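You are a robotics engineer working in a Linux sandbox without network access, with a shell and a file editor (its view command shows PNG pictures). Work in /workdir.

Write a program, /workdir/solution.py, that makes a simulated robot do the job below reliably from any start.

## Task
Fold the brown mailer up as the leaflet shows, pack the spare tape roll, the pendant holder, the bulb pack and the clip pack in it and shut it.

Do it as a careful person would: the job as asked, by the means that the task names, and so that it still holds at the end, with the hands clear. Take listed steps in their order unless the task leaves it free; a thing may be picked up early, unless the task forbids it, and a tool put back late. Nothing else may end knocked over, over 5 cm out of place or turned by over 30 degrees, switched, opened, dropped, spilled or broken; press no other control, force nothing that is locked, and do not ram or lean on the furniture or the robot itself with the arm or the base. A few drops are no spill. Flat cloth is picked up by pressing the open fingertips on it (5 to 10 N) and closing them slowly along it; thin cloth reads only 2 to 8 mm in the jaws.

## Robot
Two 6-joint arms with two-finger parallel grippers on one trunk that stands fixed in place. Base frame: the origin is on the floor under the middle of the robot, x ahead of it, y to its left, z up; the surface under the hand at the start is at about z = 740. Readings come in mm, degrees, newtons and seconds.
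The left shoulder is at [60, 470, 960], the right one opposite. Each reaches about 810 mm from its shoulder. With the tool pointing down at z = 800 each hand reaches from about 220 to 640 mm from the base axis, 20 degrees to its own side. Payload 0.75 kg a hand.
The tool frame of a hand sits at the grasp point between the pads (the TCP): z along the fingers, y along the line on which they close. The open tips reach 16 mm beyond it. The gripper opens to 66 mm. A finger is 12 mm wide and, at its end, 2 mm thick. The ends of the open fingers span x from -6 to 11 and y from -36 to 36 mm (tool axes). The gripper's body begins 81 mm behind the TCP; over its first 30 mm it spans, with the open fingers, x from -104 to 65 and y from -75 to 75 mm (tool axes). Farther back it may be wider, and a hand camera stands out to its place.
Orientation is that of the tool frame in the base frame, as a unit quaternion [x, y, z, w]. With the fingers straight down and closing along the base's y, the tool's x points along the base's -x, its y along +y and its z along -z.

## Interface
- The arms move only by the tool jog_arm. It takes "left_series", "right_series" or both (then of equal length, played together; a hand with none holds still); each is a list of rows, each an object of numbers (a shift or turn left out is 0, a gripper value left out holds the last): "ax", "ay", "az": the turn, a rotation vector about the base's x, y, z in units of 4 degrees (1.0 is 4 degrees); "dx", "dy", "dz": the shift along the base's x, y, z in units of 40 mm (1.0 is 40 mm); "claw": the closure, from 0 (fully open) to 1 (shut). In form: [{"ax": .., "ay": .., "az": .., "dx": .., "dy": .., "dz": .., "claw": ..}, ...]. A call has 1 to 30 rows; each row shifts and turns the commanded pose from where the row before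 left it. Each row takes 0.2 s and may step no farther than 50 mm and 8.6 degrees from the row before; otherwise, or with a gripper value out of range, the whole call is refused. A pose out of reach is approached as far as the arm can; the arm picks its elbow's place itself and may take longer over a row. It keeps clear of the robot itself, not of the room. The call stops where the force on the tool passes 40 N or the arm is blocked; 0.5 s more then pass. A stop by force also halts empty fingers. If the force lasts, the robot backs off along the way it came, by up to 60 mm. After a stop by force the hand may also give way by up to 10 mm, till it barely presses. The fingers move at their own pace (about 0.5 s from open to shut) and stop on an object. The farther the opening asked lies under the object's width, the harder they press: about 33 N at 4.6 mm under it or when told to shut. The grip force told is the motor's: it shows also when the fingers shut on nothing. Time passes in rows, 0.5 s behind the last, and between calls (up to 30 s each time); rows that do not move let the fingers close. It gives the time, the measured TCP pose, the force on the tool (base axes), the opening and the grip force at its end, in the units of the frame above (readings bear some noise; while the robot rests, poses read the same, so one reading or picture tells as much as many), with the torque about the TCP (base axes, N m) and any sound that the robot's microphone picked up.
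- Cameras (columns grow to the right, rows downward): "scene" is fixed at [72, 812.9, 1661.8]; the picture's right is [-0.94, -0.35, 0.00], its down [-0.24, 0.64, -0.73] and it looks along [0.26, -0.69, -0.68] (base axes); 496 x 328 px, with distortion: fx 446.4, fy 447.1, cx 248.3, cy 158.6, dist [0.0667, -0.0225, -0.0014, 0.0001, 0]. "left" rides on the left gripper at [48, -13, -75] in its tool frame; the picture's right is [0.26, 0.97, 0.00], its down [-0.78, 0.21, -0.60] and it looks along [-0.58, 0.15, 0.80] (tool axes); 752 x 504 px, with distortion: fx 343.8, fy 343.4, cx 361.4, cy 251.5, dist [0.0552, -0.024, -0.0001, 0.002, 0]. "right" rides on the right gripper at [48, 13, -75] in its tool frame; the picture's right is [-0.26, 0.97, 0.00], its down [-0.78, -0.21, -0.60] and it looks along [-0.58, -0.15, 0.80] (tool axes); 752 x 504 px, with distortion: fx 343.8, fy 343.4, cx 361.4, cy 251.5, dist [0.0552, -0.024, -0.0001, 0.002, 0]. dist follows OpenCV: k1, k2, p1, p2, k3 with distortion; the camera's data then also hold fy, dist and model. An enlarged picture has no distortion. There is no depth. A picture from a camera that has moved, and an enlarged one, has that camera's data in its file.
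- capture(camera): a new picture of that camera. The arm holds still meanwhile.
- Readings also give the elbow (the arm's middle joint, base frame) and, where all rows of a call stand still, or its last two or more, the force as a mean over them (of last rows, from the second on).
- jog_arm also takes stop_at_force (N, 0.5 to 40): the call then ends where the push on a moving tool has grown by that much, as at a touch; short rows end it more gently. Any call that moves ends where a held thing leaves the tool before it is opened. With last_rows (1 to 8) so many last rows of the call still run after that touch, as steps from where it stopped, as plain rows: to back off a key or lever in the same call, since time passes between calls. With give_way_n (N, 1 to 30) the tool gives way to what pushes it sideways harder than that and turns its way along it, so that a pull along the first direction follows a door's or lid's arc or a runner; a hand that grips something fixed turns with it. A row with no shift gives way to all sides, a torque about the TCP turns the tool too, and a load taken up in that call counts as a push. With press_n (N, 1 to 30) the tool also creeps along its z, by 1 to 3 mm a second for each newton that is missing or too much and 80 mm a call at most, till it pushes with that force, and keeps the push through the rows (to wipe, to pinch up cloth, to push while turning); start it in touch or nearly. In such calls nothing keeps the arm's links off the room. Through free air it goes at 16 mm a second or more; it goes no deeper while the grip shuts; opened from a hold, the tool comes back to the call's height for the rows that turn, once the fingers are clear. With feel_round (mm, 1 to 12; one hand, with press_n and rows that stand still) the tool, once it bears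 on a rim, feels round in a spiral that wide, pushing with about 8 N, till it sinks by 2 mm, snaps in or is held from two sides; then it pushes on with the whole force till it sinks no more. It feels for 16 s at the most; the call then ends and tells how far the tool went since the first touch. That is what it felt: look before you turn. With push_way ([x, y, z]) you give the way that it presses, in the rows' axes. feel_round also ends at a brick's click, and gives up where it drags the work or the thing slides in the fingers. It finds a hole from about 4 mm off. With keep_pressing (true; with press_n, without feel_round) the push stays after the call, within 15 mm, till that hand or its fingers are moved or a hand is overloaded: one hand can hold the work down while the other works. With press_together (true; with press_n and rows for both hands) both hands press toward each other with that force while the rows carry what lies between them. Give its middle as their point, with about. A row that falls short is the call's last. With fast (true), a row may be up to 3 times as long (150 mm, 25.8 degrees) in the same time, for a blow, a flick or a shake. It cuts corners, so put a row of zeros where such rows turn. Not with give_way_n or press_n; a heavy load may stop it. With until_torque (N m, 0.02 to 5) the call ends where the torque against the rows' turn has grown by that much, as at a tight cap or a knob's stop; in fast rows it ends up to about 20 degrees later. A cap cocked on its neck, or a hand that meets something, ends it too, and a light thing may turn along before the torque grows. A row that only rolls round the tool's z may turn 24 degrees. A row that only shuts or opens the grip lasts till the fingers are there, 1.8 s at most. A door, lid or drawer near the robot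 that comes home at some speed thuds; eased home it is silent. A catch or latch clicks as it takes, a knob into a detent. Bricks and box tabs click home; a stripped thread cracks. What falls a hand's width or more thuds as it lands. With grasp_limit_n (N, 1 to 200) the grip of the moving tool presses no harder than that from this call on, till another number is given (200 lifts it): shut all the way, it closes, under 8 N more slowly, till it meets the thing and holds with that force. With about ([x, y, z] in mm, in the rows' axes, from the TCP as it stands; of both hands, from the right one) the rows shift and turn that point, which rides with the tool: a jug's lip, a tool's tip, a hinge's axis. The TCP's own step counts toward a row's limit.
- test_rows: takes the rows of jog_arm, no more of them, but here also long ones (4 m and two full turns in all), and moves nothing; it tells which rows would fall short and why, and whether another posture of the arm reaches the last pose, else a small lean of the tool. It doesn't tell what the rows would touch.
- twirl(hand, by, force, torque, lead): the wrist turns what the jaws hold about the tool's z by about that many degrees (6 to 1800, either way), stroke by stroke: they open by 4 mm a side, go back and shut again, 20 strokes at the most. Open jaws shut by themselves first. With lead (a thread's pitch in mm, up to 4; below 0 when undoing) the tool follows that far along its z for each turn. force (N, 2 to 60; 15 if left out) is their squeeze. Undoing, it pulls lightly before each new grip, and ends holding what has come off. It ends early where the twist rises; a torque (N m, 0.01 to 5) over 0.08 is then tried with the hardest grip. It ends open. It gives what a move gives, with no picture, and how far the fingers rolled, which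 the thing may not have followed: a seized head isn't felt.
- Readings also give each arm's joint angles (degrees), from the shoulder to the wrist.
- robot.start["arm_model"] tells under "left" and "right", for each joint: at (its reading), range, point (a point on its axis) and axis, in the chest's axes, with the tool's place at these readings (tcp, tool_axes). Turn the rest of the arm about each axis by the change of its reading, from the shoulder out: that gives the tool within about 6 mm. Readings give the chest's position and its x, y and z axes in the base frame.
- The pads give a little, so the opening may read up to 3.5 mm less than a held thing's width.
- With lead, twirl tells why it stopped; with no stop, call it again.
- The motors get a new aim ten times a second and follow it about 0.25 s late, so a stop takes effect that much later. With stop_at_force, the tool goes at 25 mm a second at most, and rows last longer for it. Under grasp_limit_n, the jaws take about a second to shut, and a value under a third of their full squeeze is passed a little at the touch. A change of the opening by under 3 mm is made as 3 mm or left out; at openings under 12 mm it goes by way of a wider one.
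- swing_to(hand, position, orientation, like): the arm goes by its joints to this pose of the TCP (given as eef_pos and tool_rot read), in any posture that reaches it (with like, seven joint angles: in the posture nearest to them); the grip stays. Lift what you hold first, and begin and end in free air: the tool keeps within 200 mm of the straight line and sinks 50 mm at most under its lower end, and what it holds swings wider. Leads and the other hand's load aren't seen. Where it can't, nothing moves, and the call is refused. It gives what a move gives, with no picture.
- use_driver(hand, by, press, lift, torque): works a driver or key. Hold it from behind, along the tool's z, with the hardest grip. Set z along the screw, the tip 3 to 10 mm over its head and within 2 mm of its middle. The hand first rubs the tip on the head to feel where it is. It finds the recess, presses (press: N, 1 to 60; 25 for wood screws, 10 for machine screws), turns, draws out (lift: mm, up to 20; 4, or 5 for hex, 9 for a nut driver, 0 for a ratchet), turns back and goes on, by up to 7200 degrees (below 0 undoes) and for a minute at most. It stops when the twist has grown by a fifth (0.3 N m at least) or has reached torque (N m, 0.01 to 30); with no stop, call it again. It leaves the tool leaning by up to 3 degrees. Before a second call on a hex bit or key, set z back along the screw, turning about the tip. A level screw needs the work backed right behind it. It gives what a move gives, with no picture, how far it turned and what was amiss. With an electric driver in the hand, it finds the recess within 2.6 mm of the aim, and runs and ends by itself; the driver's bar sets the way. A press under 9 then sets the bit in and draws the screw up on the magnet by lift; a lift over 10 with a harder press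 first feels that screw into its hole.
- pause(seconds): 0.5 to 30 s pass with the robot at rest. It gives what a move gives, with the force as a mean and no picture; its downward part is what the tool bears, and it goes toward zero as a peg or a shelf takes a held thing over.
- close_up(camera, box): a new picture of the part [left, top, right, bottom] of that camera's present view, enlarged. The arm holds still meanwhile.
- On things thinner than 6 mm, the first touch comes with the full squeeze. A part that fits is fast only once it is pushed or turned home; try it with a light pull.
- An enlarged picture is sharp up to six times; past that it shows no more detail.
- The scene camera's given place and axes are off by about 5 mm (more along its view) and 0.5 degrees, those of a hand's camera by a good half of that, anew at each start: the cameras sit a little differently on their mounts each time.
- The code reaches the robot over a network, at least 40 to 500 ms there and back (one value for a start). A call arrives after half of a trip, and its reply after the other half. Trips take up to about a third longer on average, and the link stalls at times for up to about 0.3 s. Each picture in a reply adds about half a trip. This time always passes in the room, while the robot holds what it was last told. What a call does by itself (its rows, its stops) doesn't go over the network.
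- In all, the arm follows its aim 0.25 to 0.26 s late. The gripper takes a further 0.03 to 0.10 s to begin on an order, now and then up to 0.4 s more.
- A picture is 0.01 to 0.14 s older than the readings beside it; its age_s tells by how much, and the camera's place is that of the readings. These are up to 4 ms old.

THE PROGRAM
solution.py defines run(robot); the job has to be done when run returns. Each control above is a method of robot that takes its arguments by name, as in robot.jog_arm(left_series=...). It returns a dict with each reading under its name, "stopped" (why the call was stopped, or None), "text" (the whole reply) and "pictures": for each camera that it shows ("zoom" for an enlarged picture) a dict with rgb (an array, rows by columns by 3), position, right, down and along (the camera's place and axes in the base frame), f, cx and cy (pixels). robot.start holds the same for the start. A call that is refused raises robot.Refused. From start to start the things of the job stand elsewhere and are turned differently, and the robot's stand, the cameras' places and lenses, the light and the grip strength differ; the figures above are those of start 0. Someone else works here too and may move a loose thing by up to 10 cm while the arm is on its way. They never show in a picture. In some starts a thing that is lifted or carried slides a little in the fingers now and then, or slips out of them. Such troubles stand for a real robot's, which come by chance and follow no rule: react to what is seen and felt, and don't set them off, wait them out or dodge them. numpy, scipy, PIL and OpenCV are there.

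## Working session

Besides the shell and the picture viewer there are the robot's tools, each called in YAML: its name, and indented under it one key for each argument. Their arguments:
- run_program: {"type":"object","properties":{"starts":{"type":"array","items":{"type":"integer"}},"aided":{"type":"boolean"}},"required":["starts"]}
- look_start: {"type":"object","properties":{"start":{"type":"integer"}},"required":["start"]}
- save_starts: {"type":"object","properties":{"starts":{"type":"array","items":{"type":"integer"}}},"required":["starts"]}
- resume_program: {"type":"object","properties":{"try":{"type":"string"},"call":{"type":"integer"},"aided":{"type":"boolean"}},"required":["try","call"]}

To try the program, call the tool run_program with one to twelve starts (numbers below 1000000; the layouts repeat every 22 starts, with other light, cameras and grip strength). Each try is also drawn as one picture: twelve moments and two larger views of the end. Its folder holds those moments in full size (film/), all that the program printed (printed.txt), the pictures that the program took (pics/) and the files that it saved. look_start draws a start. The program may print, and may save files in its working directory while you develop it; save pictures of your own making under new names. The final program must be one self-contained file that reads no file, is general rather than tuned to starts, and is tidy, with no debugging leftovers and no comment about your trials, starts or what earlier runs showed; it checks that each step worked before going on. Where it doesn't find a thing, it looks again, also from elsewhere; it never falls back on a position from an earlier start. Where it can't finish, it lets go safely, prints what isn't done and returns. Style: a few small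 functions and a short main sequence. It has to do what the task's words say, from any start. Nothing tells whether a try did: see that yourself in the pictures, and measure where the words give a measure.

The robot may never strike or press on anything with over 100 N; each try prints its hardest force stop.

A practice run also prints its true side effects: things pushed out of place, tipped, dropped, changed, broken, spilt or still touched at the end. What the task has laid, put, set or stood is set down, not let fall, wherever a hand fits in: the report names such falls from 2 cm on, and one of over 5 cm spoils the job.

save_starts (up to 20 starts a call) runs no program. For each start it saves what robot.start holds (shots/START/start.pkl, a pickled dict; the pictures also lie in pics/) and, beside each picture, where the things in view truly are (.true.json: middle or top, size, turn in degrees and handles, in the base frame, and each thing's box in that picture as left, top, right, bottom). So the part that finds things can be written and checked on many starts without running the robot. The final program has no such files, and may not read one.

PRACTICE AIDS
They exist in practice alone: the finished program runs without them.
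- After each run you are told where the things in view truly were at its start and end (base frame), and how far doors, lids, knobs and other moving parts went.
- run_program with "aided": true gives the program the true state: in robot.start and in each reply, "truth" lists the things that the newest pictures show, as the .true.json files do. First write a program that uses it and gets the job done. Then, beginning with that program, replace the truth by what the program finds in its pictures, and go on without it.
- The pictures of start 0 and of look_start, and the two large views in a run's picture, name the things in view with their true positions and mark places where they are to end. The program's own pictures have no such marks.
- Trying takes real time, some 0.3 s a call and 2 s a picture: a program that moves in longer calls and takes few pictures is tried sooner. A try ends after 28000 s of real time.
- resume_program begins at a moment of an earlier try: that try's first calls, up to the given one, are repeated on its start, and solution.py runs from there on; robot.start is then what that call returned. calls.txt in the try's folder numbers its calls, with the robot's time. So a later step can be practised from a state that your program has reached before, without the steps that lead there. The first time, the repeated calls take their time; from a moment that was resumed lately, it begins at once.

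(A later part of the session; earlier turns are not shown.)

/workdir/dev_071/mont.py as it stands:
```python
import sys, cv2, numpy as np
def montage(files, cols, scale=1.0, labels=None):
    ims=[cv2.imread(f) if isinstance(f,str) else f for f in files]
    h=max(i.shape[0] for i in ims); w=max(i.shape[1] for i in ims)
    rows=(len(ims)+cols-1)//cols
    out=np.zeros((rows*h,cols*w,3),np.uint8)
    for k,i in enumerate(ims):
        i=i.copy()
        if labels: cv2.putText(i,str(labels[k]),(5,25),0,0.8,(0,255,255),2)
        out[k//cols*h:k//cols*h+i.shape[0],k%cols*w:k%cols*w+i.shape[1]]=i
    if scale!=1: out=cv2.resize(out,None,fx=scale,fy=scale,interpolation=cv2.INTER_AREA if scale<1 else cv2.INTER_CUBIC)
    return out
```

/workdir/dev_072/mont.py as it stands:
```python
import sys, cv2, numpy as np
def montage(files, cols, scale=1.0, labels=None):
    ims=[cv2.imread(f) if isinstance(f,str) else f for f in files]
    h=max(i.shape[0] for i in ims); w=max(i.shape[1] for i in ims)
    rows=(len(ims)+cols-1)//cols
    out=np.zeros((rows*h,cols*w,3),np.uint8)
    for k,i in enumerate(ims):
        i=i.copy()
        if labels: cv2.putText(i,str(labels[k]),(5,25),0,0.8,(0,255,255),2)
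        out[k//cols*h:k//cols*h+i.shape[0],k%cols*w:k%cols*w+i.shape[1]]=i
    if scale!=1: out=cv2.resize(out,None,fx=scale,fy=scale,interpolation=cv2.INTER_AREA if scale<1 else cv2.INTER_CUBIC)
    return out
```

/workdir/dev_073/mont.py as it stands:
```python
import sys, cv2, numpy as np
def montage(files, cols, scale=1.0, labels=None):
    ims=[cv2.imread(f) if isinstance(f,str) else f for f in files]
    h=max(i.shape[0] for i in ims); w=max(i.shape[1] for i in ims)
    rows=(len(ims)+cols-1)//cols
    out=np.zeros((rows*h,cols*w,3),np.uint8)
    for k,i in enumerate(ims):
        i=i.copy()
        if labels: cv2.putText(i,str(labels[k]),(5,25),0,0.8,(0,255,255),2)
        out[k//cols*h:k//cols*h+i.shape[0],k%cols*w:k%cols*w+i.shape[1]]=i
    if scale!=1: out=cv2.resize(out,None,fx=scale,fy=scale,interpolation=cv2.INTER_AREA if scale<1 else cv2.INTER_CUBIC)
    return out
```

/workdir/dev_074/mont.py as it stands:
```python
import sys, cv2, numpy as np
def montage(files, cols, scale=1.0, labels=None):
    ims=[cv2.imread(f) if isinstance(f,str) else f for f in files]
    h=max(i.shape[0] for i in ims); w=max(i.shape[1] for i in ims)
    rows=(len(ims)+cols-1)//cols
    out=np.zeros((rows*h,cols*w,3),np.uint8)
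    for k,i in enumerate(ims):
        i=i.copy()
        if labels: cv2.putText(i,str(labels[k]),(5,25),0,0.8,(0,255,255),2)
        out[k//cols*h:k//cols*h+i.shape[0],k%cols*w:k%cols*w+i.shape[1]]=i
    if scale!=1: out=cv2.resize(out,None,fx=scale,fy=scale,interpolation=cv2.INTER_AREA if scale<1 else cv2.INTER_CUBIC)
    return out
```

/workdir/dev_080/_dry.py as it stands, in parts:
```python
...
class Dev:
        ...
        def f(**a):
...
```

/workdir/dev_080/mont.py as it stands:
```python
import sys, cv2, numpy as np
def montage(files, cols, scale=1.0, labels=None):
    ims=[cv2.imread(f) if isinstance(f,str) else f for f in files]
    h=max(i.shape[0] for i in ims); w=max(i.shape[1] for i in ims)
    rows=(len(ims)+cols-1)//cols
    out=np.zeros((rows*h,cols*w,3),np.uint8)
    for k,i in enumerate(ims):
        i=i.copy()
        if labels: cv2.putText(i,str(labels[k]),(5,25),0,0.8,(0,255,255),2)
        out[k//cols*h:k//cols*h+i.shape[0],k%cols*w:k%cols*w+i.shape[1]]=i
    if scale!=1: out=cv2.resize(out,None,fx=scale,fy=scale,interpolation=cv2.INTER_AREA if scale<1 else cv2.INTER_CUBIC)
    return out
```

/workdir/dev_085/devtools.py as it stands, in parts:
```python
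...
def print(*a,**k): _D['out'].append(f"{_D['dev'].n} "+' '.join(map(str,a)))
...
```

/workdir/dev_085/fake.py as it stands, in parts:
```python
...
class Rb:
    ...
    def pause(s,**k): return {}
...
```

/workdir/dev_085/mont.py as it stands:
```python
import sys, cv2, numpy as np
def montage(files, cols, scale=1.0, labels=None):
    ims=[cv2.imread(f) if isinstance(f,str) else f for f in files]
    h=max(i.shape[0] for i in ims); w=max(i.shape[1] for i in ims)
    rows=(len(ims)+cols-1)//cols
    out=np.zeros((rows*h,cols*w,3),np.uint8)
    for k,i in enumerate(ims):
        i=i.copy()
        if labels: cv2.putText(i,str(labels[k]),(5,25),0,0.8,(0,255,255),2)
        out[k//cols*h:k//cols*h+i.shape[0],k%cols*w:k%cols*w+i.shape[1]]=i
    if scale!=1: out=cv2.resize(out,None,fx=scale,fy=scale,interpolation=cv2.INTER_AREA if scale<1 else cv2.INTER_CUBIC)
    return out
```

View /workdir/v/proof_085.png

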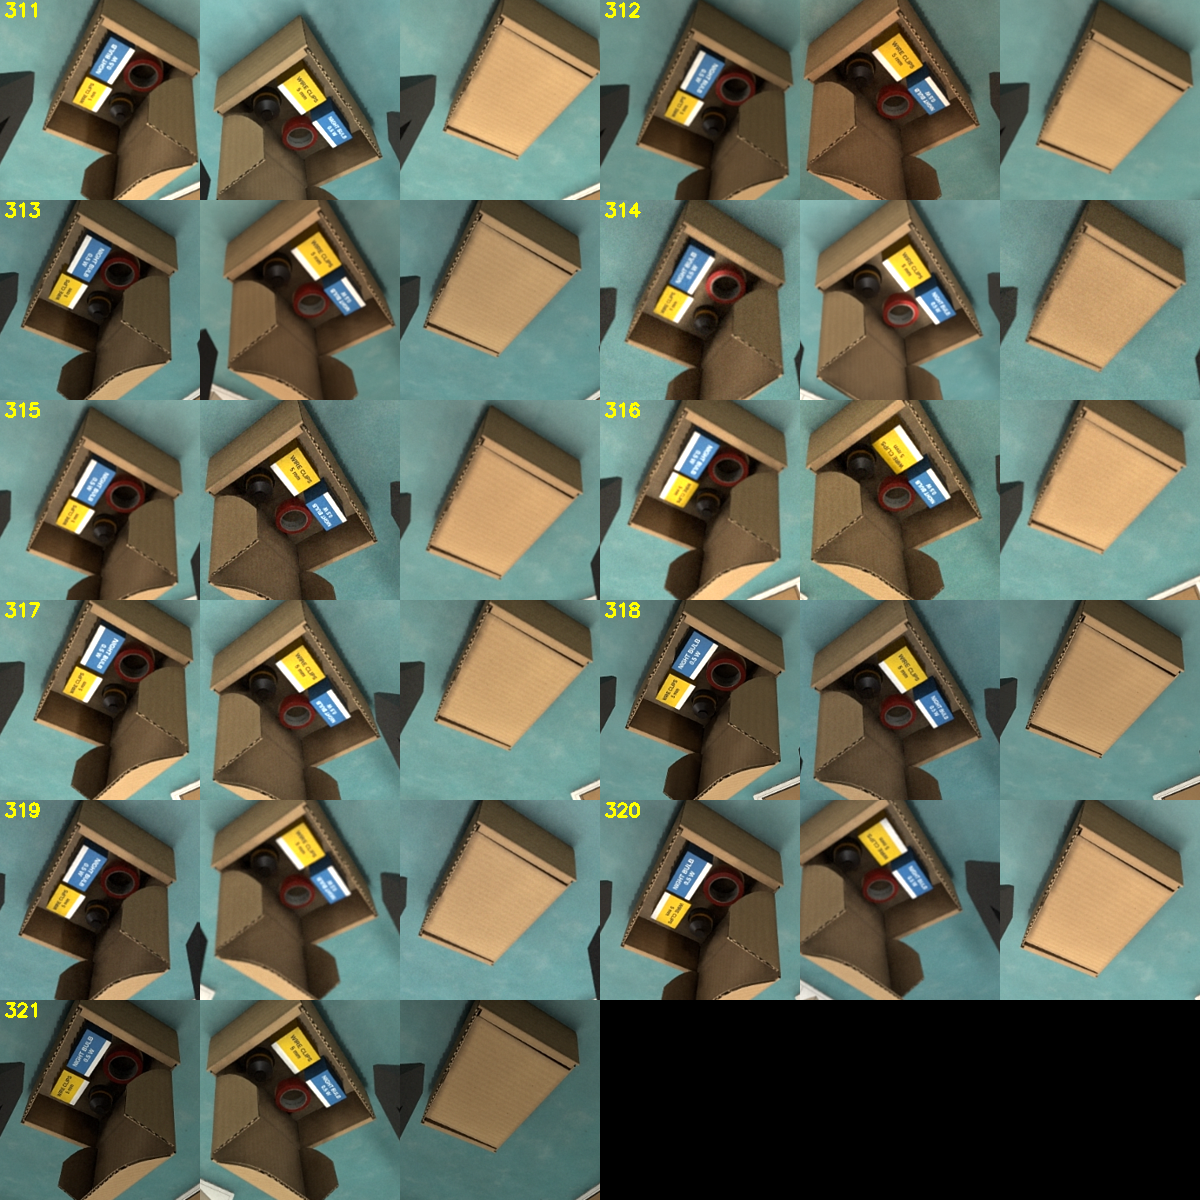

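```bash
cd /workdir && awk '$1>=205 && $1<=268' runs/085_start317/calls.txt | awk '{printf "%s:%s:%s  ", $1,$2,substr($4,1,3)}'; echo; ls runs/085_start317/pics | grep png | sort -n | sed -n 30,44p | tr '\n' ' '; grep -l "stopped" runs/0[67]*/dev.txt | head -20; grep -h "!stopped" runs/069*/dev.txt runs/07*/dev.txt | cut -c1-200
```

```text
205:304.3:cap  206:305.2:jog  207:307.4:swi  208:307.7:cap  209:309.4:swi  210:310.9:swi  211:312.4:jog  212:314.1:swi  213:316.0:jog  214:317.2:jog  215:318.4:jog  216:319.7:jog  217:321.1:jog  218:322.4:jog  219:328.0:jog  220:332.0:jog  221:334.4:jog  222:335.3:jog  223:337.1:swi  224:337.2:cap  225:338.1:jog  226:339.7:swi  227:340.0:cap  228:341.6:swi  229:343.2:swi  230:344.8:jog  231:346.7:swi  232:348.4:jog  233:350.0:jog  234:351.3:jog  235:352.5:jog  236:353.7:jog  237:355.0:jog  238:356.4:jog  239:357.5:jog  240:360.9:swi  241:362.6:jog  242:363.9:jog  243:365.1:jog  244:366.4:jog  245:367.6:jog  246:368.8:jog  247:370.1:jog  248:371.3:jog  249:372.5:jog  250:373.8:jog  251:379.2:jog  252:380.4:jog  253:381.3:swi  254:382.3:jog  255:384.3:jog  256:387.6:swi  257:389.1:jog  258:391.1:jog  259:393.0:swi  260:394.2:jog  261:395.8:swi  262:395.9:cap  263:397.1:jog  264:398.6:swi  265:398.7:cap  266:400.4:swi  267:401.9:swi  268:406.1:jog  
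132_right.png 152_left.png 155_right.png 176_left.png 179_right.png 199_left.png 202_right.png 219_left.png 222_right.png 240_left.png 243_right.png 261_left.png 264_right.png 302_left.png 305_right.png runs/064_start0/dev.txt
runs/064_start2/dev.txt
runs/064_start4/dev.txt
runs/064_start5/dev.txt
runs/064_start8/dev.txt
runs/064_start9/dev.txt
runs/066_start1/dev.txt
runs/066_start15/dev.txt
runs/066_start6/dev.txt
runs/067_start18/dev.txt
runs/069_start17/dev.txt
runs/078_start219/dev.txt
129   !stopped ['centre:1405', 'slide:1403', 'drag:848', 'move:294'] stopped in row 1 (left hand): the force on the tool passed its limit a
```

```bash
cd /workdir && cat > solution.py <<'E'
def run(robot):
    s = robot.start
    print({k: s[k] for k in s if 'force' in k or 'eef' in k or 'torque' in k or k in ('stopped', 'time_s')})
    r = robot.pause(seconds=1)
    print({k: r[k] for k in r if k.endswith('t_force') or 'eef' in k})
    for c in ('scene', 'left', 'right'):
        robot.capture(camera=c)
E
```

```text
(no output)
```

resume_program:
  try: "085_start317"
  call: 252

```text
start 317: the program ran to its end; ended at 383 s after 4 calls; force stops 1, the hardest at 40 N; side effects: spares is still touched; spares back is still touched; spares left back ear is still touched; spares left dust is still touched; picture: runs/086_start317/film.png
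truly, at the start (base frame, mm): brown mailer middle [353.0, -7.0, 741.0], turned -67.0 degrees; spare tape roll middle [281.0, 275.0, 748.0], turned 51.0 degrees; brown mailer inside top [357.0, -5.0, 743.0], turned -67.0 degrees; pendant holder middle [553.0, 310.0, 756.0], turned -114.0 degrees; bulb pack middle [392.0, -300.0, 755.0], turned -95.0 degrees; clip pack middle [468.0, -333.0, 751.0], turned -51.0 degrees; brown mailer left back ear middle [386.0, 132.0, 741.0], turned to 0.0 degrees (shut 90.0, open 0.0); brown mailer left wall top middle [293.0, 136.0, 741.0], turned to 0.0 degrees (shut 90.0, open 0.0); brown mailer left inner wall middle [280.0, 165.0, 741.0], turned to 0.0 degrees (shut 90.0, open 0.0); brown mailer left lid wing middle [470.0, 155.0, 741.0], turned to 0.0 degrees (shut 90.0, open 0.0); brown mailer left outer wall middle [305.0, 106.0, 741.0], turned to -0.0 degrees (shut 90.0, open 0.0); brown mailer right front ear middle [320.0, -145.0, 741.0], turned to -0.0 degrees (shut 90.0, open 0.0); brown mailer back wall middle [432.0, 27.0, 741.0], turned to -0.0 degrees (shut 90.0, open 0.0); brown mailer right outer wall middle [401.0, -120.0, 741.0], turned to -0.0 degrees (shut 90.0, open 0.0); brown mailer right wall top middle [413.0, -149.0, 741.0], turned to 0.0 degrees (shut 90.0, open 0.0); brown mailer lid middle [509.0, 59.0, 741.0], turned to -0.0 degrees (shut 90.0, open 0.0)
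truly, at the end (base frame, mm): brown mailer middle [347.0, 23.0, 742.0], turned -78.0 degrees; spare tape roll middle [363.0, 482.0, 748.0], turned 51.0 degrees; brown mailer inside top [350.0, 24.0, 744.0], turned -78.0 degrees; pendant holder middle [479.0, 483.0, 756.0], turned -115.0 degrees; bulb pack middle [371.0, -475.0, 755.0], turned -179.0 degrees; clip pack middle [487.0, -474.0, 751.0], turned 1.0 degrees; brown mailer left back ear middle [382.0, 146.0, 771.0], turned to 17.4 degrees (shut 90.0, open 0.0); brown mailer left lid wing middle [422.0, 144.0, 849.0], turned to 2.0 degrees (shut 90.0, open 0.0); brown mailer back wall middle [413.0, 37.0, 769.0], turned to 67.8 degrees (shut 90.0, open 0.0); brown mailer front wall middle [263.0, 6.0, 743.0], turned to 0.9 degrees (shut 90.0, open 0.0); brown mailer left outer wall middle [322.0, 143.0, 743.0], turned to 0.1 degrees (shut 90.0, open 0.0); brown mailer right outer wall middle [372.0, -97.0, 742.0], turned to 0.4 degrees (shut 90.0, open 0.0); brown mailer left wall top middle [315.0, 175.0, 743.0], turned to 0.4 degrees (shut 90.0, open 0.0); brown mailer lid middle [443.0, 43.0, 847.0], turned to 0.3 degrees (shut 90.0, open 0.0); brown mailer right front ear middle [288.0, -107.0, 742.0], turned to 0.3 degrees (shut 90.0, open 0.0); brown mailer left inner wall middle [309.0, 205.0, 749.0], turned to 10.0 degrees (shut 90.0, open 0.0)
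truly, parts that move: brown mailer left back ear turns from 90 (shut) to 0 (open) degrees: 0 at the start, 0 to 40.9 on the way, 17.4 at the end; brown mailer left wall top turns from 90 (shut) to 0 (open) degrees: 0 at the start, 0 to 7.4 on the way, 0.4 at the end; brown mailer left inner wall turns from 90 (shut) to 0 (open) degrees: 0 at the start, 0 to 31.9 on the way, 10 at the end; brown mailer left lid wing turns from 90 (shut) to 0 (open) degrees: 0 at the start, 0 to 2.2 on the way, 2 at the end; brown mailer left outer wall turns from 90 (shut) to 0 (open) degrees: -0 at the start, -0.1 to 0.1 on the way, 0.1 at the end; brown mailer right front ear turns from 90 (shut) to 0 (open) degrees: -0 at the start, -0 to 0.3 on the way, 0.3 at the end; brown mailer back wall turns from 90 (shut) to 0 (open) degrees: -0 at the start, -0 to 69.7 on the way, 67.8 at the end; brown mailer right outer wall turns from 90 (shut) to 0 (open) degrees: -0 at the start, -0.1 to 0.4 on the way, 0.4 at the end
{'stopped': 'stopped in row 3 (right hand): the force on the tool passed its limit at 40 N (the readings are from after the stop); the commanded pose is now the measured one', 'time_s': 380.4, 'left_eef_pos': [405.5, 129.3, 782.7], 'left_force': [-2.7, 4.3, 0.8], 'left_wrist_torque': [-0.21, 0.07, -0.33], 'left_grasp_force': 32.9, 'right_eef_pos': [343.5, 3.4, 764.3], 'right_force': [0.2, -0.1, 2.2], 'right_wrist_torque': [-0.1, 0.16, 0.19], 'right_grasp_force': 0.1}
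{'left_eef_pos': [405.9, 128.0, 783.1], 'left_force': [-1.8, 3.0, -0.2], 'right_eef_pos': [344.0, 3.2, 764.4], 'right_force': [0.8, -0.2, 0.6]}
```

```bash
cd /workdir && cp final_085.py solution.py && ls runs/086_start317/pics | grep png && python3 -c "
import sys; sys.path.insert(0,'dev')
from mont import *; import glob
fs=sorted(glob.glob('runs/086_start317/pics/*.png'))[-3:]
ims=[cv2.resize(cv2.imread(f),(600,400)) for f in fs]
cv2.imwrite('v/m317.png',montage([np.uint8(np.clip(i*1.4,0,255)) for i in ims],2,1,[f.split('/')[-1][:-4] for f in fs]))
"
```

```text
294_scene.png
295_left.png
296_right.png
```

View /workdir/v/m317.png

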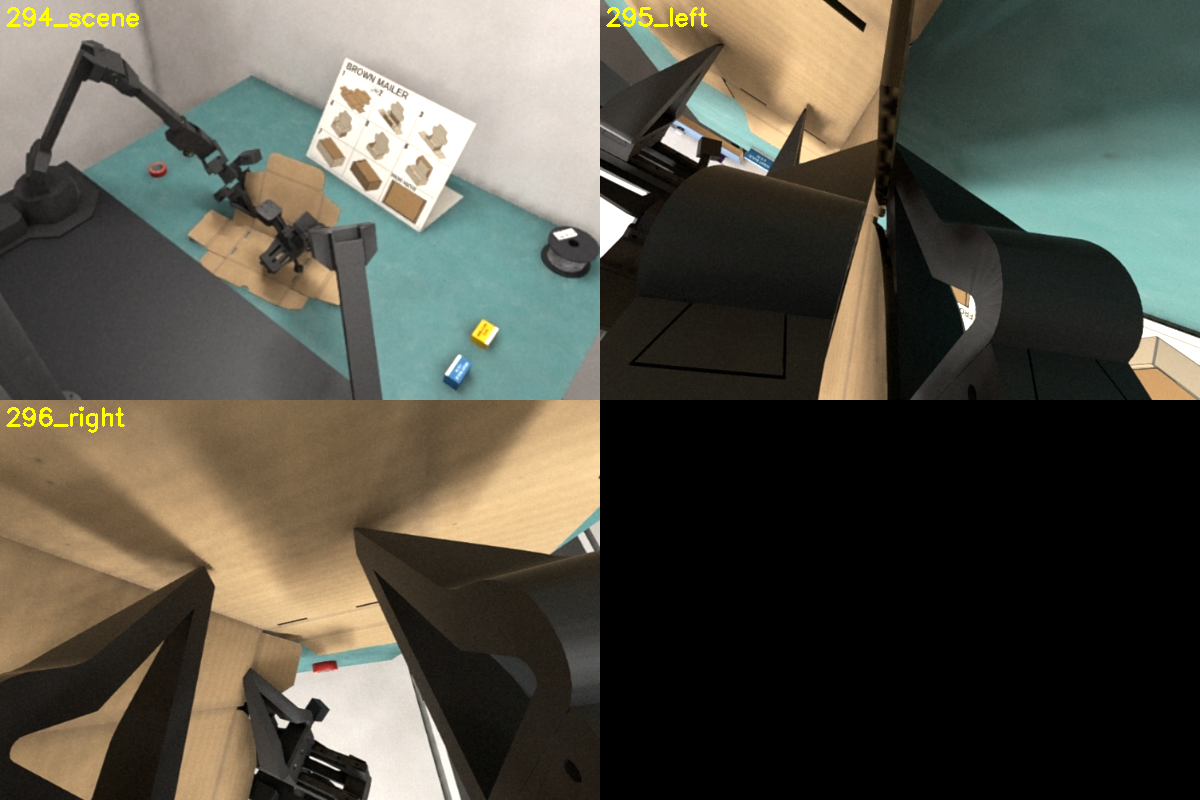

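```bash
cd /workdir && cmp solution.py final_085.py && echo same && wc solution.py && ls runs 2>/dev/null | tail -5; ls
```

```text
same
 1756 11166 79614 solution.py
085_start318
085_start319
085_start320
085_start321
086_start317
dev
dev_069
dev_070
dev_071
dev_072
dev_073
dev_074
dev_080
dev_085
dev_ctx6
final_074.py
final_083.py
final_085.py
pics
runs
shots
solution.py
start0
v
```

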